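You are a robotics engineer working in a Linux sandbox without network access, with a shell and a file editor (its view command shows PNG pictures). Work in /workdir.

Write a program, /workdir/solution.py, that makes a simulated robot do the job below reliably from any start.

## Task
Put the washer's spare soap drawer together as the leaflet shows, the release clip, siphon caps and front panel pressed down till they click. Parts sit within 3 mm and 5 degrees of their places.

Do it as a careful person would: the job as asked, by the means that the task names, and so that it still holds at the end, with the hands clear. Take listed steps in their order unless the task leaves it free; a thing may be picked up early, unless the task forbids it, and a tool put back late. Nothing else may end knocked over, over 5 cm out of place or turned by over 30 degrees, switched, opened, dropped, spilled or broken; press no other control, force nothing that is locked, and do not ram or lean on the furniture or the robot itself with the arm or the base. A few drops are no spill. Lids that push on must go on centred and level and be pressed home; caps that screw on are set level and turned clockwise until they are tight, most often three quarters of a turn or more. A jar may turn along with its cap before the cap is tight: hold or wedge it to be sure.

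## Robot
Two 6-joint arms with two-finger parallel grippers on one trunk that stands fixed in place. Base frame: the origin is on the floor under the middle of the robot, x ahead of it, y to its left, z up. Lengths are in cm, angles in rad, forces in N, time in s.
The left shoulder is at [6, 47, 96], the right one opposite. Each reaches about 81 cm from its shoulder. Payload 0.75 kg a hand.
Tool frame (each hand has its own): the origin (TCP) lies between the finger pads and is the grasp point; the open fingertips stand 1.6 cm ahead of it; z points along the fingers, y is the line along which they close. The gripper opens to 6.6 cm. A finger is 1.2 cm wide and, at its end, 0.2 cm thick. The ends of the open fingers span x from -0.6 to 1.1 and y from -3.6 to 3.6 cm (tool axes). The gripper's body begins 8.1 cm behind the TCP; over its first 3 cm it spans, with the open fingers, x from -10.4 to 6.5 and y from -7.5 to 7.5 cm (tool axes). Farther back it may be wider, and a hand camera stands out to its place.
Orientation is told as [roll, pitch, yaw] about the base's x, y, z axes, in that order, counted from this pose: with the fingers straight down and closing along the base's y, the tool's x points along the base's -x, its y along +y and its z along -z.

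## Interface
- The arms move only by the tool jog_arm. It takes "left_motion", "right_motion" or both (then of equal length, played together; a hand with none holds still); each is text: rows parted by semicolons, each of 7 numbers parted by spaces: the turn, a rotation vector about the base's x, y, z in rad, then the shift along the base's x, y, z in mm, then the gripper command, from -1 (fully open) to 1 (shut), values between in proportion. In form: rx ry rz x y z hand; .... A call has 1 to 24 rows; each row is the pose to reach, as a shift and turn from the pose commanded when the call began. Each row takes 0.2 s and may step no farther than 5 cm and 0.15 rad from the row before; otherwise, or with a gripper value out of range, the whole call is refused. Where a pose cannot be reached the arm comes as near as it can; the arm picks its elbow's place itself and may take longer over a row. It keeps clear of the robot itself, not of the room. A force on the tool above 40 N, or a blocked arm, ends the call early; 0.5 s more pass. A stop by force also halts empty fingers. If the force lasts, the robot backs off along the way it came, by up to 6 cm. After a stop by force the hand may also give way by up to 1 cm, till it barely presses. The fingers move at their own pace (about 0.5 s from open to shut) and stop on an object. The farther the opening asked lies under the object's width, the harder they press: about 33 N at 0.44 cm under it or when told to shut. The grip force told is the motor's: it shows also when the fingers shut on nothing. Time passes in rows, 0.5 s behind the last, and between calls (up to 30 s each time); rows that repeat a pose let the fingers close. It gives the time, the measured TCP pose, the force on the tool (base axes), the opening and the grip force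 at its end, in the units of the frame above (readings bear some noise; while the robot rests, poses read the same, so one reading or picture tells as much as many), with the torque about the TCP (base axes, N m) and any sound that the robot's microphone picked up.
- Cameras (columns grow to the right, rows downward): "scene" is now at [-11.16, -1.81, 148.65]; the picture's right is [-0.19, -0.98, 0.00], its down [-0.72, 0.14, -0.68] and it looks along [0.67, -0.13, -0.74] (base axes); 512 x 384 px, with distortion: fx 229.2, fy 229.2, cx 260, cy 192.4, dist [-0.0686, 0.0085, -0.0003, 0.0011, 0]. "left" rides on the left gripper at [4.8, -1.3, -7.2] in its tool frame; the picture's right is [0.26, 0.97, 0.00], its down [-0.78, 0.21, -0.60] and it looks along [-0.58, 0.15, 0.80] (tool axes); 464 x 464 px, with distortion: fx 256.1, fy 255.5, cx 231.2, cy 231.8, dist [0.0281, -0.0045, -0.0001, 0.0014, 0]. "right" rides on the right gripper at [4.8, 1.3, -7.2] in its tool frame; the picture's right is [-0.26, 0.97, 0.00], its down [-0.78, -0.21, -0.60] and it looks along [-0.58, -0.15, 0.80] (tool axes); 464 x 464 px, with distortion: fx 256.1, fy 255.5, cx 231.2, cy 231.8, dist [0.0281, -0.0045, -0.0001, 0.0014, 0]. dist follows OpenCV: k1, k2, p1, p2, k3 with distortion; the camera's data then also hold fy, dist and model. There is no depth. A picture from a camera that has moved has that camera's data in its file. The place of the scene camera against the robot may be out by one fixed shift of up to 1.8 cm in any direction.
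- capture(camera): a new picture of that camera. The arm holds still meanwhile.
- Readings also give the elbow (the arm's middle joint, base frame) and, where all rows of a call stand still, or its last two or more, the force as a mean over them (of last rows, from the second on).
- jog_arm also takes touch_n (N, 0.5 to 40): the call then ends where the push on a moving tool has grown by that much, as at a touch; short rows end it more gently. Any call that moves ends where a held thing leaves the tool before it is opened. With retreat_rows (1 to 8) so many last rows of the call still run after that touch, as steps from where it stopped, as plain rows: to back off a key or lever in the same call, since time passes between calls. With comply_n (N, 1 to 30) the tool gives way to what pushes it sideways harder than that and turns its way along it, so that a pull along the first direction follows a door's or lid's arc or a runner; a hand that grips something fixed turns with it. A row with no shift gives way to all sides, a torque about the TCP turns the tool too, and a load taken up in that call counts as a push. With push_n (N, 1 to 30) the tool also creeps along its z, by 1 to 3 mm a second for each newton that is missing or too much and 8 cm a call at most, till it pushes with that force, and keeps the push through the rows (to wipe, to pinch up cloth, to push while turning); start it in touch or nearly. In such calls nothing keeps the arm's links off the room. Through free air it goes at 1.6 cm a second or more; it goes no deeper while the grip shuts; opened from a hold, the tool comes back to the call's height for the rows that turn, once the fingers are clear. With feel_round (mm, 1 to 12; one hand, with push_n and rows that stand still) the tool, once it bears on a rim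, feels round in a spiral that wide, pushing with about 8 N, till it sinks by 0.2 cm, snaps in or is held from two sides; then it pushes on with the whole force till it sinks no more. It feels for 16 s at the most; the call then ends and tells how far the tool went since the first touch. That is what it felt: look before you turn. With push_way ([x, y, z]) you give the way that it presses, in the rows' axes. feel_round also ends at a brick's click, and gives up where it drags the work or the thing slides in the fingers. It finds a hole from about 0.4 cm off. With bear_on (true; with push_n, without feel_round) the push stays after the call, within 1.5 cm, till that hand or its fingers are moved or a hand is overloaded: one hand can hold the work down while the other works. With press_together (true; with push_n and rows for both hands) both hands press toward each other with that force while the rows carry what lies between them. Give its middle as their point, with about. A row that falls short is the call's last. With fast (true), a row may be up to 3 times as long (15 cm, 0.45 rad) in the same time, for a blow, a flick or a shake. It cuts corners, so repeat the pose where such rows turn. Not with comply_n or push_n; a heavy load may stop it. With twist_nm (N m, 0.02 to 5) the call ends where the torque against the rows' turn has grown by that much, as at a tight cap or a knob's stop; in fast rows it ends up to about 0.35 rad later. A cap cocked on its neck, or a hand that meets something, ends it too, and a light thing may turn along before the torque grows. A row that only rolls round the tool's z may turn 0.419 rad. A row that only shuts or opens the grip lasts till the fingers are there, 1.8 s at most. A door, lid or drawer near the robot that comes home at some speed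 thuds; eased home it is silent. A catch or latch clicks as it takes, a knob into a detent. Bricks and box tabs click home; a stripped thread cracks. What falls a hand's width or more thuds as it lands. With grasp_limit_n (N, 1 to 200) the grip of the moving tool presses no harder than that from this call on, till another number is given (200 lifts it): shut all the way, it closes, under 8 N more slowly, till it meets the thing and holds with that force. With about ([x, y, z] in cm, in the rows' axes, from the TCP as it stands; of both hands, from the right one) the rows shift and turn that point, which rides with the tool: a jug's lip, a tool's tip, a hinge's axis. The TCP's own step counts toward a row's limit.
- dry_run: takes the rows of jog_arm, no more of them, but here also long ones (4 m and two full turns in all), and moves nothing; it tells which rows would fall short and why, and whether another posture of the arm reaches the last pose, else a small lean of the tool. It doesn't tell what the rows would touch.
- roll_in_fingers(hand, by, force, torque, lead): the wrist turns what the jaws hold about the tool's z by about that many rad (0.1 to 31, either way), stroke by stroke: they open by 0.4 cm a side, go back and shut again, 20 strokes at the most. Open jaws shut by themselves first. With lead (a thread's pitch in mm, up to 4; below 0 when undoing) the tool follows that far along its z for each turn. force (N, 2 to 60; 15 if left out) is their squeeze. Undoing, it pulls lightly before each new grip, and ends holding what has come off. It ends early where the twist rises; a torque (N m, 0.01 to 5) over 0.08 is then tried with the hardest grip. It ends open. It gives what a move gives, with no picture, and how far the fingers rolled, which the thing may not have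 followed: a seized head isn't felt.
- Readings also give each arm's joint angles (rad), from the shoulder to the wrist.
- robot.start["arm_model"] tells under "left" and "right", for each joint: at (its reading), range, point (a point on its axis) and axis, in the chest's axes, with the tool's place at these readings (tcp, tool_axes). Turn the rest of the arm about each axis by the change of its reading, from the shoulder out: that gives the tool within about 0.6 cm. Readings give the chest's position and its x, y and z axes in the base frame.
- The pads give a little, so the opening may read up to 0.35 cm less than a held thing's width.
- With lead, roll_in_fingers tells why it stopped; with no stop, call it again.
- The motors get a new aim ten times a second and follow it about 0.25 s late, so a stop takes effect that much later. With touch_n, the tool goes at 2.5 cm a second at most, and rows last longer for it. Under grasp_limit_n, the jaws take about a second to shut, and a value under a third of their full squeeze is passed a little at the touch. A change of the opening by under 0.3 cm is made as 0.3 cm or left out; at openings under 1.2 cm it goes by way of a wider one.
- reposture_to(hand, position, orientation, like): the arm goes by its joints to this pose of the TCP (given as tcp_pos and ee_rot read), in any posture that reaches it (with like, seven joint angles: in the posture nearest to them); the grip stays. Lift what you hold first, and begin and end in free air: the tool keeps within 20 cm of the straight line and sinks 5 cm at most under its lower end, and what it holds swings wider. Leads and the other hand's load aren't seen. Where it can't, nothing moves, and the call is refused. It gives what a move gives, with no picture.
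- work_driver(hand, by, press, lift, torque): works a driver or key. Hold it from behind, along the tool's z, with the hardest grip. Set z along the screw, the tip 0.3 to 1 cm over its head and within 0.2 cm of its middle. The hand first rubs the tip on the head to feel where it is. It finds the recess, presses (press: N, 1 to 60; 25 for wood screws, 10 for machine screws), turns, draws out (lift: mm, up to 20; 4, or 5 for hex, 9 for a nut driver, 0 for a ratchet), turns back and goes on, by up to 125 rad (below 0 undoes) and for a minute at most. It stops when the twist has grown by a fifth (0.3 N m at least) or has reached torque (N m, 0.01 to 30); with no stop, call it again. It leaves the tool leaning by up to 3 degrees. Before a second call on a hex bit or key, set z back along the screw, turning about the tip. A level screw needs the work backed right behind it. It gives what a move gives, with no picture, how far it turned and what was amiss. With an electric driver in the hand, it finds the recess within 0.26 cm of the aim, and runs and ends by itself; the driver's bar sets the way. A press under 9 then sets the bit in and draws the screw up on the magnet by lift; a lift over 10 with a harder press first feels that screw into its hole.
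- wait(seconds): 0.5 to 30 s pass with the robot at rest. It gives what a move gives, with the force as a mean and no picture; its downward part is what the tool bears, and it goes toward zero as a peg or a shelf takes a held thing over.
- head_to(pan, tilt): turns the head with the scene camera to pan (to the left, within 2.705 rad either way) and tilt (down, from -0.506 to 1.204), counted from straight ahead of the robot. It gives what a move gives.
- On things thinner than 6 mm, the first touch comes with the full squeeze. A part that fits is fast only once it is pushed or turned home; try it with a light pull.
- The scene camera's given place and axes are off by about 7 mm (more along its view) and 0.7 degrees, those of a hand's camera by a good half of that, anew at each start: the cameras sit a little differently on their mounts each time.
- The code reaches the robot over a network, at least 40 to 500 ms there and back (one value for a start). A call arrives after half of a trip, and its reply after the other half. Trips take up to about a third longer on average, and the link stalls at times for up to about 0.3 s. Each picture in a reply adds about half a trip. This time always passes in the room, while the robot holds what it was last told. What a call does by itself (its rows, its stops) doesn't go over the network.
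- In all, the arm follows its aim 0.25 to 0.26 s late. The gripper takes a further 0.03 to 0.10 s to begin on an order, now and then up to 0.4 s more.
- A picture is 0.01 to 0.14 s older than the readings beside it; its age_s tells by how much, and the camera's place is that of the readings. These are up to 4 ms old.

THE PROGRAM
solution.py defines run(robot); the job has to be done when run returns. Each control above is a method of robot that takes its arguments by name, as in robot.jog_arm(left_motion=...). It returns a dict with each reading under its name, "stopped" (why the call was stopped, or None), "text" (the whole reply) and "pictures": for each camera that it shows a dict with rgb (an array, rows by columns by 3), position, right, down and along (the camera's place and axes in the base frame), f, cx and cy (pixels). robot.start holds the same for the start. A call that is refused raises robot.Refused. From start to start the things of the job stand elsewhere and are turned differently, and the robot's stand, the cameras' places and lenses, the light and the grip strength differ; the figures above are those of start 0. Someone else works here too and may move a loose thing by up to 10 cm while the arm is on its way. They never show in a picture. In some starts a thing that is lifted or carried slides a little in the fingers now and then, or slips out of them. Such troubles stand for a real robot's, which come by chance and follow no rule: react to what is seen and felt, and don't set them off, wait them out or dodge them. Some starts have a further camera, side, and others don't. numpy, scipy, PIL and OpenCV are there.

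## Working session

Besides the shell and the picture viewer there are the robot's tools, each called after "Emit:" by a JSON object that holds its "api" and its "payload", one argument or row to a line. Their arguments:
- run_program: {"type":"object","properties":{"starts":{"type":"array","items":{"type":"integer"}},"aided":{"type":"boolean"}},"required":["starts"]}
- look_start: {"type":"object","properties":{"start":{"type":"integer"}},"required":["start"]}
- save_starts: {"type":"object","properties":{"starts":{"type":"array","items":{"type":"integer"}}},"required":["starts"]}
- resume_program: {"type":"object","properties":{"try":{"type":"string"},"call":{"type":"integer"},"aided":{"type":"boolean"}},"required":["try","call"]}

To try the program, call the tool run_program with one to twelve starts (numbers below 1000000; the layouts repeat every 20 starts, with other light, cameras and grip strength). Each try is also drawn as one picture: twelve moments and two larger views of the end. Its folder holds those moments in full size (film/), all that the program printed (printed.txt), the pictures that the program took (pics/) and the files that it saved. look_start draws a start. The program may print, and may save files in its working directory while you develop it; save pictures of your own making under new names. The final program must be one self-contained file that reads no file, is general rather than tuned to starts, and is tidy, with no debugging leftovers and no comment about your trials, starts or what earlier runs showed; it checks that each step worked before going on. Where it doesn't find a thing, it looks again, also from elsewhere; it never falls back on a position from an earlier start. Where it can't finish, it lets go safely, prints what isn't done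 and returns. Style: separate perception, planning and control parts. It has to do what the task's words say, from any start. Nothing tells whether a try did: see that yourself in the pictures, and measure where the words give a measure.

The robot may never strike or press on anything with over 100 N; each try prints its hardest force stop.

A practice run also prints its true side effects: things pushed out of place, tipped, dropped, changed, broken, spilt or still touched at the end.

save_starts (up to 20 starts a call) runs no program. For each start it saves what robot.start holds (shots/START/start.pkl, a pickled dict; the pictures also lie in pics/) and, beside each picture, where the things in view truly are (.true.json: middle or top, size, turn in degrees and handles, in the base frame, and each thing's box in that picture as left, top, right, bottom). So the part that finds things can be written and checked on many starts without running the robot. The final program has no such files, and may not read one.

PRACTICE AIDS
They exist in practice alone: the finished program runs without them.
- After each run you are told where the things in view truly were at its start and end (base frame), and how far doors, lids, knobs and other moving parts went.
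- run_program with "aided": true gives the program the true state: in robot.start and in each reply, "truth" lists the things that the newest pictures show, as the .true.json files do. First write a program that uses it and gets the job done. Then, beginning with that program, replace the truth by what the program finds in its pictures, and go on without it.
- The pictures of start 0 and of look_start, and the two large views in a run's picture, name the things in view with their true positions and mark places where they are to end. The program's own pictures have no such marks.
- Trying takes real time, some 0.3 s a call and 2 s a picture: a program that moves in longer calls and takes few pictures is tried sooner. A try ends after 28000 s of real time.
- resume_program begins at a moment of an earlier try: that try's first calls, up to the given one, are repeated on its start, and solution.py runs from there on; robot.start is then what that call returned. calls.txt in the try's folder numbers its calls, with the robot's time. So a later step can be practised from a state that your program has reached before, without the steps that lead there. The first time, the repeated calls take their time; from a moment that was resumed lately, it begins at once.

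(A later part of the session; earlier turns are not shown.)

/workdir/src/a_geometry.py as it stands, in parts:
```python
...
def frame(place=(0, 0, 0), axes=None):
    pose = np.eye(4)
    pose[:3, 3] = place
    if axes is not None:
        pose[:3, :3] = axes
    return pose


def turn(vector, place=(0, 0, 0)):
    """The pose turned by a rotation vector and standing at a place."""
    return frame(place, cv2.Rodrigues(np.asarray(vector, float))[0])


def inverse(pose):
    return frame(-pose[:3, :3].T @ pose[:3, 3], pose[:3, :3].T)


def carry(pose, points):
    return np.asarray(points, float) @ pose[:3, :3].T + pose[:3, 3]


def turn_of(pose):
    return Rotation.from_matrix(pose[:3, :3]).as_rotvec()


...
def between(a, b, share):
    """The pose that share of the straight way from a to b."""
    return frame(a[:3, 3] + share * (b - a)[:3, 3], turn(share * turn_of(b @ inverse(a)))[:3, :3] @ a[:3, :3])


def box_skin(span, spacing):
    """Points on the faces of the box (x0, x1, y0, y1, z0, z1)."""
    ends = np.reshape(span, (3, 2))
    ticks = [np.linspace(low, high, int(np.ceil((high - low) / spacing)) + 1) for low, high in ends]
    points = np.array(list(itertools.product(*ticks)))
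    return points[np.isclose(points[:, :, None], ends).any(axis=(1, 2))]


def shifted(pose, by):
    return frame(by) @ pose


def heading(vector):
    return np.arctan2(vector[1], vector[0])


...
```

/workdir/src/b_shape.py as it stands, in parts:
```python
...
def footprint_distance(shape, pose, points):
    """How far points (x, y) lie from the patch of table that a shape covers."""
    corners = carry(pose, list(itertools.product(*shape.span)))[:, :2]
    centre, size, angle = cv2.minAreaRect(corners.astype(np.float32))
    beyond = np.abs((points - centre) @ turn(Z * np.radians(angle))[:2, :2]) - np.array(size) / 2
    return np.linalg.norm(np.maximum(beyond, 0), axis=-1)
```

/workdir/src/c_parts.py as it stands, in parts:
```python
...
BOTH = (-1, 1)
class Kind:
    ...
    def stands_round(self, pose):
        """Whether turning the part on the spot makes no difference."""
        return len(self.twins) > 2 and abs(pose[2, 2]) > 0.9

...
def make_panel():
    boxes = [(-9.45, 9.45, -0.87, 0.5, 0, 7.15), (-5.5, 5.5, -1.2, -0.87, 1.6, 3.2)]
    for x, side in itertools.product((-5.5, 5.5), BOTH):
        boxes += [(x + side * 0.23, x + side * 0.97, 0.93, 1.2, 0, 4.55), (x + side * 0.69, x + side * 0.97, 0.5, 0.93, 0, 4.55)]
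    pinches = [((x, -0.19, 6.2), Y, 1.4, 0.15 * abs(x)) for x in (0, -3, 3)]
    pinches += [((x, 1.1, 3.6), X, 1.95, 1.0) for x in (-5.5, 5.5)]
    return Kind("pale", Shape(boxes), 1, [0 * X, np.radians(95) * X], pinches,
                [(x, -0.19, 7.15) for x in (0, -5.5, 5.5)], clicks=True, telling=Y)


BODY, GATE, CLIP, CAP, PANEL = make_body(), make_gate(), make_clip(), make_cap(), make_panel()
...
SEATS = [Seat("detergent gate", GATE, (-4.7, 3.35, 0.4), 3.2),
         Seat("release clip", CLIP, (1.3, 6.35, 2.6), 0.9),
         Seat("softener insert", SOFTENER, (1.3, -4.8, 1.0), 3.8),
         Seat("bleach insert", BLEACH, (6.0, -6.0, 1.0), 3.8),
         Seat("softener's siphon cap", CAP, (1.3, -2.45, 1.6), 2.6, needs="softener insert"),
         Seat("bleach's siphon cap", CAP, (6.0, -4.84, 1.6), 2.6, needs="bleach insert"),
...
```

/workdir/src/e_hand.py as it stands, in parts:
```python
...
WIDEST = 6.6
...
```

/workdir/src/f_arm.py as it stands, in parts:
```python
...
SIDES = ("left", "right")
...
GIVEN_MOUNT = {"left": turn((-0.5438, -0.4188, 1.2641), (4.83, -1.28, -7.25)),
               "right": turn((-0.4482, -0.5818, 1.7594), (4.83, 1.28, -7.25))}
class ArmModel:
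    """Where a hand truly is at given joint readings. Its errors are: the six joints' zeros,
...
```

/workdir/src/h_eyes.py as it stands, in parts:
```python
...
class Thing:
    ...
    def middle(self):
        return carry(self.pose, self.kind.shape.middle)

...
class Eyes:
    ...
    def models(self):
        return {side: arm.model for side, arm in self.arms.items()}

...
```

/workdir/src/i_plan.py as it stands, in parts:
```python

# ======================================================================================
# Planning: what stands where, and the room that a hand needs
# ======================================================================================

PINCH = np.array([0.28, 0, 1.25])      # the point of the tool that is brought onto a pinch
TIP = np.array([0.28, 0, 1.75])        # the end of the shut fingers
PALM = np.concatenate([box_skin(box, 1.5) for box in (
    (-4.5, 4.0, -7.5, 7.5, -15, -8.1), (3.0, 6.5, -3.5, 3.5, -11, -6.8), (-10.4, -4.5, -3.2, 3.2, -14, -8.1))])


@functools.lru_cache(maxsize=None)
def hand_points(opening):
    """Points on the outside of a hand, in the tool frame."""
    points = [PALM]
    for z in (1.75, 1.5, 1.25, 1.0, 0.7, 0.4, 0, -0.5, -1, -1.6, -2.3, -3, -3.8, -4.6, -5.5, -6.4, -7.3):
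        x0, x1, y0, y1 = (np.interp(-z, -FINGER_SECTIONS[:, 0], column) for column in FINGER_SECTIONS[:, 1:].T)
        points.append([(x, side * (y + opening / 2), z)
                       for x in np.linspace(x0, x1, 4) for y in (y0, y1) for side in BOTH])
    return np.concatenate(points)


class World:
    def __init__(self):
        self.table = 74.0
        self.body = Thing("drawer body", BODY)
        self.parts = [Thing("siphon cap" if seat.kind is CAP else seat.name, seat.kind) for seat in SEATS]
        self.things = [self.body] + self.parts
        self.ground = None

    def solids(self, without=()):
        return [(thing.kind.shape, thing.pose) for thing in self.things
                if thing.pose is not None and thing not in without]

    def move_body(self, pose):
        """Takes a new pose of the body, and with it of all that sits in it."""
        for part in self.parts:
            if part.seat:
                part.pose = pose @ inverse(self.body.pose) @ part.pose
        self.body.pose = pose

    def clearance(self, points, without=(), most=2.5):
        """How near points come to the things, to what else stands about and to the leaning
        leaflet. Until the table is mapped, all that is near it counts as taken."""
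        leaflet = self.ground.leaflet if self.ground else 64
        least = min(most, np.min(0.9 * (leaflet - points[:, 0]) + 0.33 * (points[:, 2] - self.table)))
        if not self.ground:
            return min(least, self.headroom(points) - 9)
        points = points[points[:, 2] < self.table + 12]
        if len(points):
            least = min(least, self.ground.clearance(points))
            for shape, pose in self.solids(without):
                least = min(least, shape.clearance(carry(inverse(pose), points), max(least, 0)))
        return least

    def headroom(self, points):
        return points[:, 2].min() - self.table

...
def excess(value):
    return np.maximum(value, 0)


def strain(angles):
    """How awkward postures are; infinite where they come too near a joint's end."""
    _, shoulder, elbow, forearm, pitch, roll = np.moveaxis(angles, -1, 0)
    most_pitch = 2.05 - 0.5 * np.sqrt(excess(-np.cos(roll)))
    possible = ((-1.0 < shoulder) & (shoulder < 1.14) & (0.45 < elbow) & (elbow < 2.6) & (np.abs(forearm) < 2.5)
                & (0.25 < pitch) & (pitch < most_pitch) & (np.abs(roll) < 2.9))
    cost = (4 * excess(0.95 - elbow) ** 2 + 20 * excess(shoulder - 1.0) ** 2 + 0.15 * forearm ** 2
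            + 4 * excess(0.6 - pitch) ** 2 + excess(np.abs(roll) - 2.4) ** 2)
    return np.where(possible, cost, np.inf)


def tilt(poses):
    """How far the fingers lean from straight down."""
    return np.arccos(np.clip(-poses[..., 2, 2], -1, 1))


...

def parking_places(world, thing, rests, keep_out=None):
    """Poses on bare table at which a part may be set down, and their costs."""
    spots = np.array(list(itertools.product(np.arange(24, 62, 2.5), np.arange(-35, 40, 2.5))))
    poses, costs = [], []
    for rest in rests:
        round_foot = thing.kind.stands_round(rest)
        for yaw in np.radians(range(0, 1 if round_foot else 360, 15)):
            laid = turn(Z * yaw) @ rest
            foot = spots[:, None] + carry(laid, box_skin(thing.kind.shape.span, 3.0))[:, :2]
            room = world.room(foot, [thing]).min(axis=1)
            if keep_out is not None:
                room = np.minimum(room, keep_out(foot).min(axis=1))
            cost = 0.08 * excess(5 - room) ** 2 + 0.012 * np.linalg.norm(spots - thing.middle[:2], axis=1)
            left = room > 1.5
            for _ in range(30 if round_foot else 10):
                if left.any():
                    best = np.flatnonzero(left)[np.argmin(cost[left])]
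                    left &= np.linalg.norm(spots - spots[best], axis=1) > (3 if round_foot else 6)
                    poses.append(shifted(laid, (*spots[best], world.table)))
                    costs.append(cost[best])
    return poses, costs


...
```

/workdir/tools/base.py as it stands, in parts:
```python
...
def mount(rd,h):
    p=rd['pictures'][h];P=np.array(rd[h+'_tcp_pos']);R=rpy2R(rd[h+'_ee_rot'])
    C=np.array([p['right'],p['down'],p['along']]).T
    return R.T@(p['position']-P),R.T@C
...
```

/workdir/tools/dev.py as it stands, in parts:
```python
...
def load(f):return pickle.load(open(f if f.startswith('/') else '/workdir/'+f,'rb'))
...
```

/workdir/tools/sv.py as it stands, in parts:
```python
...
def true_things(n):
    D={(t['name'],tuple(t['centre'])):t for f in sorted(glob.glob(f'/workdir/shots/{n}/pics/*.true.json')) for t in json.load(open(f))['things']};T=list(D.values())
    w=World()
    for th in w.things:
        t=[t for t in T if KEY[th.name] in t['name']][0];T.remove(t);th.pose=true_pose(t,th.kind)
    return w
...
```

View /workdir/v/a.png

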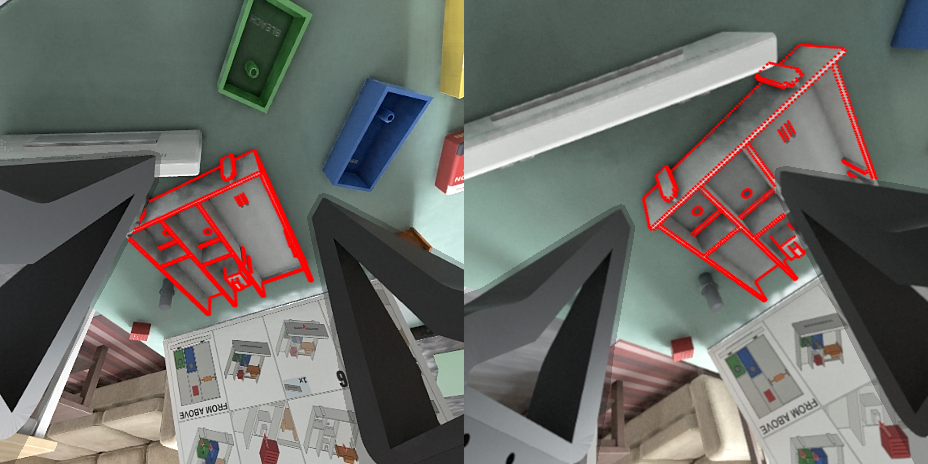

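```bash
cd /workdir && python3 - <<'E'
def sub(f,a,b):
    s=open(f).read(); assert s.count(a)==1,(f,a,s.count(a)); open(f,'w').write(s.replace(a,b))
f='src/i_plan.py'
sub(f,'''    (-4.5, 4.0, -7.5, 7.5, -15, -8.1), (3.0, 6.5, -3.5, 3.5, -11, -6.8), (-10.4, -4.5, -3.2, 3.2, -14, -8.1))])
''','''    (-4.5, 4.0, -7.5, 7.5, -15, -8.1), (3.0, 6.5, -3.5, 3.5, -11, -6.8), (-10.4, -4.5, -3.2, 3.2, -14, -8.1),
    (-3, 3, -3, 3, -23, -15))])
TRUNK_FRONT, TRUNK_TOP = 18.0, 84.0
''')
sub(f,'''class World:
''','''def clearance_among(solids, points, most):
    for shape, pose in solids:
        most = min(most, shape.clearance(carry(inverse(pose), points), max(most, 0)))
    return most


class World:
''')
sub(f,'''        self.ground = None

''','''        self.ground = None
        self.body_in_doubt = True

    @property
    def loose(self):
        return [part for part in self.parts if part.pose is not None and not part.seat]

    def occupant(self, seat):
        return next((part for part in self.parts if part.seat is seat), None)

    def home(self, seat):
        return self.body.pose @ seat.pose

''')
s=open(f).read()
i=s.index('        """How near points come to the things');j=s.index('    def headroom')
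s=s[:i]+'''        """How near points come to the things, to what else stands about, to the trunk and to
        the leaning leaflet. Until the table is mapped, all that is near it counts as taken."""
        x, _, z = points.T
        leaflet = self.ground.leaflet if self.ground else 64
        least = min(most, np.min(0.9 * (leaflet - x) + 0.33 * (z - self.table)),
                    np.min(np.maximum(x - TRUNK_FRONT, z - TRUNK_TOP)))
        if not self.ground:
            return min(least, self.headroom(points) - 9)
        points = points[z < self.table + 15]
        if not len(points):
            return least
        return clearance_among(self.solids(without), points, min(least, self.ground.clearance(points)))

'''+s[j:]
s=s.replace('''    most_pitch = 2.05 - 0.5 * np.sqrt(excess(-np.cos(roll)))
''','').replace("(pitch < most_pitch)","(pitch < 2.05)")
i=s.index('# ======================================================================================\n# Planning: grasps')
s=s[:i]+'''# ======================================================================================
# Planning: grasps, and chains of them by way of the table
# ======================================================================================

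HOVER = 3.5          # how far above a grasp the hand stops to look
REGRASP = 2.0        # the cost of setting a part down and taking it anew


class Grasp:
    """The tool's pose in a part's frame, with the opening for letting go."""

    def __init__(self, pose, width, cost=0.0):
        self.pose, self.width, self.cost = pose, width, cost
        self.loose = round(max(width + 0.7, 1.3), 2)


@functools.lru_cache(maxsize=None)
def grasps_of(kind):
    grasps = []
    for point, axis, width, cost in kind.pinches:
        for side, angle in itertools.product(BOTH[:1] if len(kind.twins) > 1 else BOTH, np.radians(range(0, 360, 10))):
            along = turn(axis * angle)[:3, :3] @ (X if axis[2] else -Z)
            axes = np.array([np.cross(side * axis, along), side * axis, along]).T
            grasp = Grasp(frame(point - axes @ PINCH, axes), width, cost)
            if kind.shape.clearance(carry(grasp.pose, hand_points(grasp.loose)), 1) > 0.08:
                grasps.append(grasp)
    return grasps


class Hold:
    """One hand holding a part that stands at a pose: how wide it may open there, and how far
    above that pose it must let go."""

    def __init__(self, side, grasp, pose, twin):
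        self.side, self.grasp, self.pose, self.twin = side, grasp, pose, twin
        self.tool = pose @ twin @ grasp.pose
        self.opening, self.drop = grasp.loose, 0.0


def in_reach(model, tools, lift):
    """Whether the arm can take these poses, and those that far above them."""
    return np.isfinite(strain(model.angles(tools)) + strain(model.angles(shifted(tools, lift * Z))))


def room_on_table(world, thing, hold):
    """Completes a hold on a part that stands free; returns the cost of what is in its way."""
    best = np.inf
    for play in (2.4, 1.5, 1.0):
        opening = round(min(WIDEST, max(1.3, hold.grasp.width + play)), 2)
        hand = carry(hold.tool, hand_points(opening))
        own = min(thing.kind.shape.clearance(carry(inverse(hold.pose @ hold.twin), hand + lift * Z), 1) for lift in (0, 0.7, 1.5))
        free = min(world.clearance(hand + lift * Z, [thing], 1.5) for lift in (0, 1.5))
        if free > 0.3 and own > 0.25 and world.headroom(hand) > 0.2 and world.headroom(hand[:len(PALM)]) > 0.8:
            cost = (1.5 - free) ** 2 + 0.4 * (2.4 - play) ** 2
            if cost < best:
                best, hold.opening = cost, opening
        if best < 0.3:
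            break
    return best


def room_at_seat(clearance, table, hold, seat, margin=0.15):
    """Completes a hold on a part in its seat; returns the cost of letting go early."""
    hand = carry(hold.tool, hand_points(hold.grasp.loose))
    for hold.drop in np.arange(0, max(0.1, min(seat.guided - 1.5, 2.0)), 0.25):
        if all(clearance(hand + (hold.drop + lift) * Z, 1) > margin for lift in (0, 0.6, 1.5)):
            palm = clearance(hand[:len(PALM)] + hold.drop * Z, 1.5)
            if palm > 4 * margin and hand[:, 2].min() + hold.drop > table + 0.8:
                return 0.7 * hold.drop + (1.5 - palm) + (1.0 if hold.drop and seat.kind.clicks else 0)
    return np.inf


def seat_cost(kind, grasp, tools):
    """How ill a grasp suits for putting a part in, the fingers lying as in these poses."""
    blind = (grasp.pose @ GIVEN_MOUNT["left"])[:3, 3] @ kind.telling
    return 2.2 * tilt(tools) ** 2 + grasp.cost + 0 * blind


def parking_places(world, thing, rests, keep_out=None):
    """Poses on bare table at which a part may be set down, and their costs."""
    spots = np.array(list(itertools.product(np.arange(26, 62, 2.5), np.arange(-35, 40, 2.5))))
    poses, costs = [], []
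    for rest in rests:
        round_foot = thing.kind.stands_round(rest)
        for yaw in np.radians(range(0, 1 if round_foot else 360, 15)):
            laid = turn(Z * yaw) @ rest
            foot = spots[:, None] + carry(laid, box_skin(thing.kind.shape.span, 3.0))[:, :2]
            room = world.room(foot, [thing]).min(axis=1)
            if keep_out is not None:
                room = np.minimum(room, keep_out(foot).min(axis=1))
            cost = 0.08 * excess(5 - room) ** 2 + 0.012 * np.linalg.norm(spots - thing.middle[:2], axis=1)
            left = room > 1.5
            for _ in range(30 if round_foot else 10):
                if left.any():
                    best = np.flatnonzero(left)[np.argmin(cost[left])]
                    left &= np.linalg.norm(spots - spots[best], axis=1) > (3 if round_foot else 6)
                    poses.append(shifted(laid, (*spots[best], world.table)))
                    costs.append(cost[best])
    return poses, costs


class Transfer:
    """Finds the cheapest chain of holds that takes a part to a seat or, without one, to bare
    table outside keep_out. grip: the side and the grasp with which the part is held already.
    shunned: sides and grasps that have failed. Holds are checked against the things only
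    when a chain uses them."""

    def __init__(self, world, models, thing, seat=None, keep_out=None, grip=None, shunned=()):
        self.world, self.models, self.thing, self.seat = world, models, thing, seat
        kind = thing.kind
        self.grasps = [grip[1]] if grip else grasps_of(kind)
        lying = [rest for rest in kind.rests[1:] if rest[2, 2] > thing.pose[2, 2] - 0.3]
        parks, costs = parking_places(world, thing, kind.rests[:1] + lying, keep_out)
        self.poses = [thing.pose] + ([world.home(seat)] if seat else []) + parks
        self.place_cost = np.r_[np.zeros(len(self.poses) - len(parks)), costs]
        self.goals = [1] if seat else list(range(1, len(self.poses)))
        table = [self._list_holds(node, shunned) for node in range(len(self.poses))]
        self.checked = {}
        if grip:
            table[0], self.checked[0] = [(0, SIDES.index(grip[0]), 0, 0, 0)], None
        table = np.concatenate(table)
        self.node, self.side, self.twin, self.grasp = table[:, :4].T.astype(int)
        self.cost, self.carrier = table[:, 4], self.side * len(self.grasps) + self.grasp

    def _list_holds(self, node, shunned):
        """Rows of node, side, twin, grasp and cost: the holds at one pose that an arm reaches."""
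        kind, at_seat = self.thing.kind, node == 1 and self.seat is not None
        offsets = np.array([grasp.pose for grasp in self.grasps])
        tools = self.poses[node] @ kind.twins[:, None] @ offsets
        slant = np.abs(tools[..., 2, 1])
        twin, grasp = np.nonzero((tilt(tools) < 1.15) & (slant < 0.15 + (slant.min() if node == 0 else 0)))
        tools, own = tools[twin, grasp], np.array([grasp.cost for grasp in self.grasps])[grasp]
        rows = []
        for number, side in enumerate(SIDES):
            model = self.models[side]
            if at_seat:
                cost = seat_effort(model, self.seat, tools, own, self.poses[node])
            else:
                cost = np.where(in_reach(model, tools, HOVER), strain(model.angles(tools)), np.inf) + 0.8 * tilt(tools) ** 2 + 0.4 * own
            if node == 0:
                cost += [1.5 * shunned.count((side, self.grasps[index])) for index in grasp]
            rows.append(np.c_[0 * twin + node, 0 * twin + number, twin, grasp, cost][np.isfinite(cost)])
        return np.concatenate(rows)

    def _check(self, entry):
        world, node = self.world, self.node[entry]
        hold = Hold(SIDES[self.side[entry]], self.grasps[self.grasp[entry]], self.poses[node], self.thing.kind.twins[self.twin[entry]])
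        if node == 1 and self.seat:
            self.cost[entry] += room_at_seat(world.clearance_without(self.thing), world.table, hold, self.seat)
        else:
            self.cost[entry] += room_on_table(world, self.thing, hold)
        self.checked[entry] = hold

    def _cheapest(self):
        """The entries of the cheapest chain as far as is known, and its cost."""
        to_go = np.full(len(self.poses), np.inf)
        to_go[self.goals] = self.place_cost[self.goals]
        layers = []
        for _ in range(4):
            placing = self.cost + to_go[self.node]
            carrying = np.full(2 * len(self.grasps), np.inf)
            np.minimum.at(carrying, self.carrier, placing)
            taking = self.cost + carrying[self.carrier]
            layers.append((placing, taking))
            to_go = np.full(len(self.poses), np.inf)
            np.minimum.at(to_go, self.node, taking + REGRASP + self.place_cost[self.node])
            to_go[:2] = np.inf
        totals = [np.min(taking[self.node == 0], initial=np.inf) for _, taking in layers]
        chain, node = [], 0
        for placing, taking in layers[np.argmin(totals)::-1] if np.isfinite(min(totals)) else []:
            chain.append(np.argmin(np.where(self.node == node, taking, np.inf)))
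            chain.append(np.argmin(np.where(self.carrier == self.carrier[chain[-1]], placing, np.inf)))
            node = self.node[chain[-1]]
        return chain, min(totals)

    def plan(self):
        """The holds, by turns for taking and for placing, and their whole cost."""
        for _ in range(1500):
            chain, cost = self._cheapest()
            unchecked = [entry for entry in chain if entry not in self.checked]
            if not unchecked:
                return [self.checked[entry] for entry in chain], cost
            for entry in unchecked:
                self._check(entry)
        return [], np.inf


def choose_press(world, models, part):
    """The side and the tool's pose for pressing a part down with the shut fingers, where it
    stands highest. None if no hand gets there."""
    turns = np.arange(0, 2 * np.pi, np.pi / 8)
    eulers = [(azimuth, np.pi - lean, roll) for azimuth in turns for lean in np.arange(0, 1.1, 0.15) for roll in turns]
    axes = np.array([frame(axes=matrix) for matrix in Rotation.from_euler("ZYZ", eulers).as_matrix()]) @ frame(-TIP)
    options = []
    for rank, point in enumerate(carry(part.pose, part.kind.presses)):
        tools = shifted(axes, point)
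        for side, model in models.items():
            cost = 3 * tilt(tools) ** 2 + strain(model.angles(tools)) + 0.3 * rank - 5 * point[2]
            options += [(cost[index], side, tools[index]) for index in np.flatnonzero(in_reach(model, tools, HOVER))]
    for _, side, tool in sorted(options, key=lambda option: option[0]):
        hand = carry(tool, hand_points(0))
        if world.clearance(hand + 0.5 * Z, most=1) > 0.1 and world.clearance(hand[:len(PALM)]) > 1:
            return side, tool
    return None


# ======================================================================================
# Planning: sliding the body to where the hands reach its seats
# ======================================================================================

OUT_OF_REACH = 30.0


@functools.lru_cache(maxsize=None)
def seat_options(seat):
    """The tool's poses, in the body's frame, that leave the hand room at a seat, and their costs."""
    solids = [(BODY.shape, frame())] + [(earlier.kind.shape, earlier.pose) for earlier in SEATS[:SEATS.index(seat)]]
    holds = [Hold(None, grasp, seat.pose, twin) for twin in seat.kind.twins[::1 + len(seat.kind.twins) // 16]
             for grasp in grasps_of(seat.kind)]
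    holds = [hold for hold in holds if tilt(hold.tool) < 1.15 and abs(hold.tool[2, 1]) < 0.15]
    costs = np.array([hold.grasp.cost + room_at_seat(functools.partial(clearance_among, solids), 0, hold, seat) for hold in holds])
    return np.array([hold.tool for hold in holds])[np.isfinite(costs)], costs[np.isfinite(costs)]


def stance_cost(models, poses, seats):
    """For each pose of the body, the cost of the best holds at these seats."""
    total = 0
    for seat in seats:
        tools, costs = seat_options(seat)
        each = [seat_effort(model, seat, poses[:, None] @ tools, costs, poses[:, None]) for model in models.values()]
        total = total + np.minimum(np.min(each, axis=(0, 2)), OUT_OF_REACH)
    return total


class Slide:
    """A move of the body over the table: its poses on the way, the parts that are in its way
    and the hold on the body."""

    def __init__(self, world, goal):
        self.world = world
        self.poses = [between(world.body.pose, goal, share) for share in np.linspace(0, 1, 7)]
        self.blockers = [part for part in world.loose if self._blocks(part)]
        self.hold = None

    def distance(self, points):
        return np.min([footprint_distance(BODY.shape, pose, points) for pose in self.poses], axis=0)

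    def _blocks(self, part):
        outline = carry(part.pose, part.kind.skin)[:, :2]
        return self.distance(outline).min() < min(1.8, footprint_distance(BODY.shape, self.poses[0], outline).min() - 0.1)

    def stays_on_bare_table(self):
        outline = np.concatenate([carry(pose, BODY.skin) for pose in self.poses] + [carry(self.poses[-1] @ SEATS[-1].pose, PANEL.skin)])
        return self.world.ground.room(outline).min() > min(1.5, self.world.ground.room(outline[:len(BODY.skin)]).min() - 0.1)

    def choose_hold(self, models):
        """Finds the best hold on the body for the whole way; returns its cost."""
        world, grasps = self.world, grasps_of(BODY)
        tools = np.array(self.poses)[:, None] @ np.array([grasp.pose for grasp in grasps])
        options = []
        for side, model in models.items():
            cost = np.where(in_reach(model, tools, HOVER), strain(model.angles(tools)), np.inf).max(axis=0) + 0.8 * tilt(tools[0]) ** 2
            options += [(cost[index] + 0.4 * grasps[index].cost, side, index) for index in np.flatnonzero(np.isfinite(cost))]
        for cost, side, index in sorted(options)[:40]:
            self.hold = Hold(side, grasps[index], self.poses[0], frame())
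            hands = np.concatenate([carry(tool, hand_points(2.0)) for tool in tools[2::2, index]])
            if np.isfinite(room_on_table(world, world.body, self.hold)) and world.clearance(
                    hands, [world.body] + self.blockers + [part for part in world.parts if part.seat]) > 0.8:
                return cost
        return np.inf


def plan_slide(world, models, seats):
    """The slide of the body that pays best for the seats still to be filled, or None."""
    start = world.body.pose
    moves = np.array([(x, y, yaw) for x in np.arange(-12, 13, 1.5) for y in np.arange(-12, 13, 1.5)
                      for yaw in np.radians(range(-72, 73, 12)) if np.hypot(x, y) < 12.1])
    distances, angles = np.hypot(moves[:, 0], moves[:, 1]), np.abs(moves[:, 2])
    costs = 3 + 0.2 * distances + 1.5 * angles + 2.0 * ((distances > 4.6) | (angles > 0.45))
    best, best_cost = None, stance_cost(models, start[None], seats)[0]
    if best_cost < 3 + 1.2 * len(seats):
        return None
    poses = np.array([turn(Z * (heading(start[:3, 0]) + yaw), (*(start[:2, 3] + (x, y)), world.table)) for x, y, yaw in moves])
    costs += np.concatenate([stance_cost(models, some, seats) for some in np.array_split(poses, 12)])
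    for index in np.argsort(costs):
        if costs[index] >= best_cost:
            break
        slide = Slide(world, poses[index])
        cost = costs[index] + (REGRASP + 0.5) * len(slide.blockers)
        if cost < best_cost and slide.stays_on_bare_table():
            cost += 0.5 * slide.choose_hold(models)
            if cost < best_cost:
                best, best_cost = slide, cost
    return best
'''
i=s.index('def seat_cost');j=s.index('def parking_places')
s=s[:i]+'''def seat_effort(model, seat, tools, own_costs, home):
    """How ill these poses of the tool suit an arm for putting a part in at `home`."""
    telling = home[..., :3, :3] @ seat.kind.telling
    blind = np.sum(tools[..., :3, 1] * telling, axis=-1) * model.mount[1, 3] < 0
    cost = 2.2 * tilt(tools) ** 2 + own_costs + 0.7 * blind + 1.5 * strain(model.angles(tools))
    return np.where(np.isfinite(strain(model.angles(shifted(tools, (seat.guided + 2.5) * Z)))), cost, np.inf)


'''+s[j:]
s=s.replace('''    def headroom(self''','''    def clearance_without(self, thing):
        return lambda points, most: self.clearance(points, [thing], most)

    def headroom(self''')
open(f,'w').write(s)
E
cat > tools/plansim.py <<'E'
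exec(open('/workdir/tools/sv.py').read())
class G:
    leaflet=66
    def __init__(s,y):s.y=y
    def room(s,p):return np.minimum.reduce([p[...,0]-21,s.leaflet-p[...,0],p[...,1]-s.y+28,s.y+26-p[...,1]])
    def clearance(s,p):return np.hypot(np.maximum(s.y+26-p[:,1],0),np.maximum(p[:,2]-78.8,0)).min()
def true_world(n):
    w=true_things(n)
    D=[t for f in sorted(glob.glob(f'/workdir/shots/{n}/pics/*.true.json')) for t in json.load(open(f))['things']]
    y=min(t['centre'][1] for t in D if 'box' in t['name'] or 'tin' in t['name'])
    w.ground=G(y-3.5-26);w.ground.leaflet=max(66,w.body.pose[0,3]+13);return w
def desc(ch):return '['+' '.join(f'{h.side[0]}{np.degrees(tilt(h.tool)):.0f}' for h in ch)+(f' w{ch[-1].grasp.width} d{ch[-1].drop}' if ch else '')+']'
if __name__=='__main__':
    M={h:ArmModel(h,GIVEN_MOUNT[h]) for h in SIDES}
    for n in map(int,sys.argv[1:]):
        w=true_world(n);t=time.time()
        s=str(np.round([stance_cost(M,w.body.pose[None],[q])[0] for q in SEATS],1))
        sl=plan_slide(w,M,SEATS)
        if sl:
            d=sl.poses[-1][:2,3]-w.body.pose[:2,3];s+=f' SLIDE {d} {np.degrees(turn_of(sl.poses[-1]@inverse(w.body.pose))[2]):.0f} {[b.name for b in sl.blockers]} {desc([sl.hold])}'
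            for b in sl.blockers:
                ch,c=Transfer(w,M,b,keep_out=sl.distance).plan();s+=desc(ch)
                if ch:b.pose=ch[-1].pose
            w.body.pose=sl.poses[-1]
        s+=f' {time.time()-t:.0f}s\n   '
        for th,seat in zip(w.parts,SEATS):
            t=time.time();ch,c=Transfer(w,M,th,seat).plan()
            s+=f'{seat.name[:4]} {c:.1f}{desc(ch)}{time.time()-t:.0f}s; '
            th.pose=w.body.pose@seat.pose;th.seat=seat
        print(n,s,flush=True)
E
export OMP_NUM_THREADS=1; (timeout 550 python3 tools/plansim.py 0 1 2 3 4 5 6 7 8 9 > /tmp/p1.txt 2>&1 &  timeout 550 python3 tools/plansim.py 10 11 12 13 14 15 16 17 18 19 > /tmp/p2.txt 2>&1; wait); cat /tmp/p1.txt /tmp/p2.txt
```

```text
0 [0.1 0.9 0.2 1.1 0.1 0.1 0. ] 2s
   dete 0.1[l10 l10 w1.4 d0.0]0s; rele 6.0[r20 r20 l30 l30 w2.4 d0.0]1s; soft 0.2[l0 l0 w4.3 d0.25]0s; blea 1.1[r10 r10 w4.3 d1.5]0s; soft 0.4[l20 l20 w1.8 d0.0]0s; blea 5.4[r20 r20 r30 r60 w1.8 d0.0]2s; fron 0.1[l0 l0 w1.4 d0.0]0s; 
1 [ 0.   0.1  1.3 30.   0.3  1.   1.8] SLIDE [-1.5  1.5] -12 [] [l0 w0.3 d0.0] 4s
   dete 0.0[l0 l0 w1.4 d0.0]0s; rele 2.8[r20 r20 l20 l20 w2.4 d0.0]0s; soft 1.4[l20 l20 w4.3 d0.5]0s; blea 3.3[l30 l30 w0.3 d0.5]0s; soft 4.0[r30 r60 l20 l20 w1.8 d0.0]0s; blea 4.4[r30 r60 l30 l30 w1.8 d0.0]0s; fron inf[]1s; 
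2 [0.1 0.8 0.2 1.1 0.1 0.1 0.1] 0s
   dete 2.5[r0 r0 l20 l20 w1.4 d0.0]0s; rele 3.7[r10 r10 l30 l30 w2.4 d0.0]0s; soft 0.2[l0 l0 w4.3 d0.25]0s; blea 2.3[l10 l10 w0.3 d1.5]1s; soft 5.2[r0 r0 r30 r60 w1.8 d0.0]5s; blea 0.9[r30 r30 w1.8 d0.0]0s; fron 0.1[l0 l0 w1.4 d0.0]0s; 
3 [0.1 0.7 0.2 1.2 0.1 0.1 0. ] 0s
   dete 0.1[l10 l10 w1.4 d0.0]0s; rele 3.7[r20 r20 l30 l30 w2.4 d0.0]0s; soft 0.2[l0 l0 w4.3 d0.25]0s; blea 1.3[l10 l10 w4.3 d1.5]0s; soft 0.8[r30 r30 w1.8 d0.0]0s; blea 0.3[r10 r10 w1.8 d0.0]0s; fron 0.0[l0 l0 w1.4 d0.0]0s; 
4 [0.1 0.1 1.3 1.8 0.6 0.4 1.8] 0s
   dete 1.0[l30 l30 w1.4 d0.0]0s; rele 0.5[r10 r10 w3.2 d0.0]0s; soft 3.8[l0 l0 l30 l30 w4.3 d0.5]0s; blea 5.9[r0 r0 l30 l30 w4.3 d1.75]1s; soft 0.7[r20 r20 w1.8 d0.0]0s; blea 6.9[r0 r0 r30 r60 r40 r40 w1.8 d0.0]4s; fron 4.6[r0 r0 r40 r40 w1.4 d0.0]0s; 
5 [0.3 1.3 0.2 1.3 0.1 0.3 0. ] 0s
   dete 0.4[l10 l10 w1.4 d0.0]0s; rele 4.3[r20 r20 l30 l30 w2.4 d0.0]1s; soft 0.3[l10 l10 w4.3 d0.25]0s; blea 1.6[r20 r20 w4.3 d1.5]0s; soft 0.1[l10 l10 w1.8 d0.0]0s; blea 0.4[r20 r20 w1.8 d0.0]0s; fron 0.0[l0 l0 w1.4 d0.0]0s; 
6 [0.  0.1 0.2 1.1 0.  0.1 0.3] 0s
   dete 0.0[l0 l0 w1.4 d0.0]0s; rele 3.5[r20 r20 l20 l20 w2.4 d0.0]1s; soft 1.1[l0 l0 w0.3 d0.0]0s; blea 1.7[r20 r20 w4.3 d1.5]0s; soft 5.4[r0 r0 r30 r60 w1.8 d0.0]3s; blea 0.8[r30 r30 w1.8 d0.0]0s; fron 0.3[l10 l10 w1.4 d0.0]0s; 
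7 [ 0.4 30.   0.3  1.1  0.3  0.1  0. ] SLIDE [0.  4.5] 0 [] [l10 w0.3 d0.0] 4s
   dete 0.1[l10 l10 w1.4 d0.0]0s; rele 6.9[r30 r30 l30 l30 w2.4 d0.0]1s; soft 0.3[l10 l10 w4.3 d0.25]0s; blea 1.7[r20 r20 w4.3 d1.5]1s; soft 0.9[r30 r30 w1.8 d0.0]0s; blea 5.1[r0 r0 r30 r60 w1.8 d0.0]3s; fron 0.2[l0 l0 w1.4 d0.0]0s; 
8 [30.  30.   0.9  1.6  0.6  0.3  0.1] SLIDE [-10.5   4.5] 0 ['front panel'] [l20 w0.3 d0.0][] 7s
   dete 0.1[l0 l0 w1.4 d0.0]0s; rele inf[]0s; soft 0.3[l0 l0 w4.3 d0.25]0s; blea 1.2[r10 r10 w4.3 d1.5]1s; soft 0.5[r20 r20 w1.8 d0.0]0s; blea 0.1[r10 r10 w1.8 d0.0]0s; fron inf[]1s; 
9 [30.   0.6  0.2  1.   0.1  0.   0. ] SLIDE [-1.5  1.5] 0 [] [l10 w0.3 d0.0] 5s
   dete 1.3[l30 l30 w1.4 d0.0]0s; rele 1.4[r30 r30 w3.2 d0.0]0s; soft 1.1[l0 l0 w4.3 d0.25]0s; blea 1.3[l10 l10 w4.3 d1.5]0s; soft 1.1[l30 l30 w1.8 d0.0]0s; blea 1.5[r30 r30 w1.8 d0.0]0s; fron 0.0[l0 l0 w1.4 d0.0]0s; 
10 [ 1.9 30.   0.6  1.1  0.3  0.1  0.1] SLIDE [-1.5 -3. ] 12 ['siphon cap'] [r10 w0.3 d0.0][r0 r0 w1.8 d0.0] 8s
   dete 1.1[l30 l30 w1.4 d0.0]0s; rele 4.3[r20 r20 r30 r30 w2.4 d0.0]0s; soft 3.7[l10 l10 r10 r10 w4.3 d0.25]1s; blea 1.0[r0 r0 w4.3 d1.5]0s; soft 0.1[r10 r10 w1.8 d0.0]0s; blea 0.0[r0 r0 w1.8 d0.0]0s; fron 0.1[r10 r10 w1.4 d0.0]0s; 
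11 [1.9 0.5 0.6 1.1 0.3 0.1 0.1] 0s
   dete 4.9[l0 l0 r40 r40 w1.4 d0.0]0s; rele 3.6[r10 r10 r20 r20 w3.2 d0.0]0s; soft 0.9[l20 l20 w4.3 d0.5]0s; blea 3.3[r40 r40 w4.3 d1.75]1s; soft 1.1[r30 r30 w1.8 d0.0]0s; blea 0.8[r30 r30 w1.8 d0.0]0s; fron 0.8[l10 l10 w1.4 d0.0]0s; 
12 [0.  0.3 0.2 1.1 0.  0.1 0. ] 0s
   dete 0.0[l0 l0 w1.4 d0.0]0s; rele 5.3[r30 r30 l30 l30 w3.2 d0.0]1s; soft 0.2[l0 l0 w4.3 d0.25]0s; blea 2.4[l10 l10 w0.3 d1.5]0s; soft 6.0[r20 r20 r30 r60 w1.8 d0.0]3s; blea 0.9[r30 r30 w1.8 d0.0]0s; fron 0.1[l0 l0 w1.4 d0.0]0s; 
13 [0.4 1.9 0.3 1.1 0.3 0.1 0. ] 0s
   dete 0.5[l20 l20 w1.4 d0.0]0s; rele 8.4[r10 r10 l0 l0 l40 l40 w2.4 d0.0]1s; soft 2.2[l0 l0 w0.3 d1.5]0s; blea 1.4[r10 r10 w4.3 d1.5]1s; soft 0.4[r20 r20 w1.8 d0.0]0s; blea 0.1[r10 r10 w1.8 d0.0]0s; fron 0.1[l0 l0 w1.4 d0.0]0s; 
14 [0.6 0.9 0.3 1.  0.2 0.  0. ] 0s
   dete inf[]0s; rele 3.7[r10 r10 r30 r30 w3.2 d0.0]1s; soft 0.4[l10 l10 w4.3 d0.25]0s; blea 1.2[r10 r10 w4.3 d1.5]0s; soft 0.2[r10 r10 w1.8 d0.0]0s; blea 0.0[r0 r0 w1.8 d0.0]0s; fron 0.3[r10 r10 w1.4 d0.0]0s; 
15 [0.  0.1 0.2 1.  0.  0.  0. ] 0s
   dete 0.0[l0 l0 w1.4 d0.0]0s; rele inf[]0s; soft 0.4[l10 l10 w4.3 d0.25]0s; blea 1.6[l20 l20 w4.3 d1.5]0s; soft 0.1[l10 l10 w1.8 d0.0]0s; blea 6.2[l30 l30 r30 r60 w1.8 d0.0]2s; fron inf[]0s; 
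16 [0.1 0.6 0.2 1.1 0.  0.1 0. ] 0s
   dete 0.1[l10 l10 w1.4 d0.0]0s; rele 4.3[r10 r10 l20 l20 w2.4 d0.0]0s; soft 0.2[l0 l0 w4.3 d0.25]0s; blea 1.5[r20 r20 w4.3 d1.5]0s; soft 0.9[r30 r30 w1.8 d0.0]0s; blea 0.4[r20 r20 w1.8 d0.0]0s; fron 0.0[l0 l0 w1.4 d0.0]0s; 
17 [30.   1.5  0.2  1.   0.2  0.   0. ] SLIDE [-3.  0.] -12 [] [r10 w0.3 d0.0] 4s
   dete 3.8[l10 l10 r30 r30 w1.4 d0.0]0s; rele 1.0[r20 r20 w3.2 d0.0]0s; soft 1.2[l20 l20 w4.3 d0.5]0s; blea 1.1[r0 r0 w4.3 d1.5]1s; soft 0.1[r10 r10 w1.8 d0.0]0s; blea 0.0[r0 r0 w1.8 d0.0]0s; fron inf[]1s; 
18 [30.  30.   1.1  1.4  0.6  0.3  0.2] SLIDE [-3.  -1.5] -24 [] [l20 w0.3 d0.0] 4s
   dete 4.6[l0 l0 r40 r40 w1.4 d0.0]0s; rele 1.3[r30 r30 w3.2 d0.0]0s; soft 1.5[l10 l10 w4.3 d0.25]0s; blea 1.9[r10 r10 w4.3 d1.5]1s; soft 0.5[r20 r20 w1.8 d0.0]0s; blea 0.1[r10 r10 w1.8 d0.0]0s; fron inf[]1s; 
19 [0.  0.  1.  2.7 0.3 0.7 0.3] 0s
   dete 0.0[l0 l0 w1.4 d0.0]0s; rele 4.2[r20 r20 l30 l30 w2.4 d0.0]0s; soft 1.2[l20 l20 w4.3 d0.5]0s; blea 6.2[r0 r0 l30 l30 w0.3 d0.5]0s; soft 0.9[l30 l30 w1.8 d0.0]0s; blea 5.2[r0 r0 r30 r60 w1.8 d0.0]2s; fron inf[]1s; 
```

```bash
cd /workdir && export OMP_NUM_THREADS=1 && python3 - <<'E'
def sub(f,a,b):
    s=open(f).read(); assert s.count(a)==1,(f,a,s.count(a)); open(f,'w').write(s.replace(a,b))
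sub('src/c_parts.py',"((x, 1.1, 3.6), X, 1.95, 1.0)","((x, 1.32, 3.3), X, 1.95, 1.0)")
sub('src/i_plan.py',"own > 0.25 and","own > 0.07 and")
E
cat > /tmp/t11.py <<'E'
__name__='x'
exec(open('/workdir/tools/plansim.py').read())
M={h:ArmModel(h,GIVEN_MOUNT[h]) for h in SIDES}
for n,k in ((14,0),(15,1),(15,6),(17,6),(19,6),(8,6),(18,6),(1,6)):
    w=true_world(n)
    for th,seat in list(zip(w.parts,SEATS))[:k]:th.pose=w.home(seat);th.seat=seat
    th=w.parts[k];T=Transfer(w,M,th,SEATS[k]);n0=(T.node==0).sum();n1=(T.node==1).sum()
    ch,c=T.plan();print(n,th.name,n0,n1,c,desc(ch),len(T.checked))
    if not ch:
        for e in np.flatnonzero(T.node==0)[:14]:
            T._check(e);h=T.checked[e];hand=carry(h.tool,hand_points(round(h.grasp.width+1,2)))
            print('   ',h.side,round(np.degrees(tilt(h.tool))),h.grasp.width,T.cost[e].round(1),'free %.1f'%w.clearance(hand,[th]),[t.name[:6] for t in w.things if t is not th and t.kind.shape.clearance(carry(inverse(t.pose),hand),1)<.3],'head %.1f %.1f'%(w.headroom(hand),w.headroom(hand[:len(PALM)])),M[h.side].angles(h.tool))
E
python3 /tmp/t11.py
```

```text
14 detergent gate 2 12 0.8039846578035141 [l20 l20 w3.2 d0.0] 2
15 release clip 3 28 inf [] 6
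    left 40 3.2 inf free -0.1 ['drawer'] head 0.7 3.6 [-0.7   1.06  0.98  0.33  0.44 -0.47]
    left 60 3.2 inf free -0.4 ['drawer', 'siphon', 'siphon'] head -3.2 -3.2 [-0.73  1.04  1.28  2.36  0.29  0.64]
    left 40 3.2 inf free -0.0 ['drawer'] head 0.7 1.7 [-0.71  1.05  1.01  0.35  0.41  2.65]
15 front panel 57 84 7.333989930954571 [l5 l5 l45 l50 l0 l0 w1.4 d0.0] 492
17 front panel 63 68 7.0755309249450935 [l5 l5 r45 r50 r0 r0 w1.4 d0.0] 183
19 front panel 75 44 6.213506786885502 [l45 l50 r20 r20 w1.4 d0.0] 103
8 front panel 54 57 7.167954117263111 [r5 r5 r45 r50 l10 l10 w1.4 d0.0] 22
18 front panel 58 56 7.161970025197399 [l5 l5 l45 l50 l10 l10 w1.4 d0.0] 149
1 front panel 70 28 6.730176179825057 [l45 l50 r40 r40 w1.4 d0.0] 34
```

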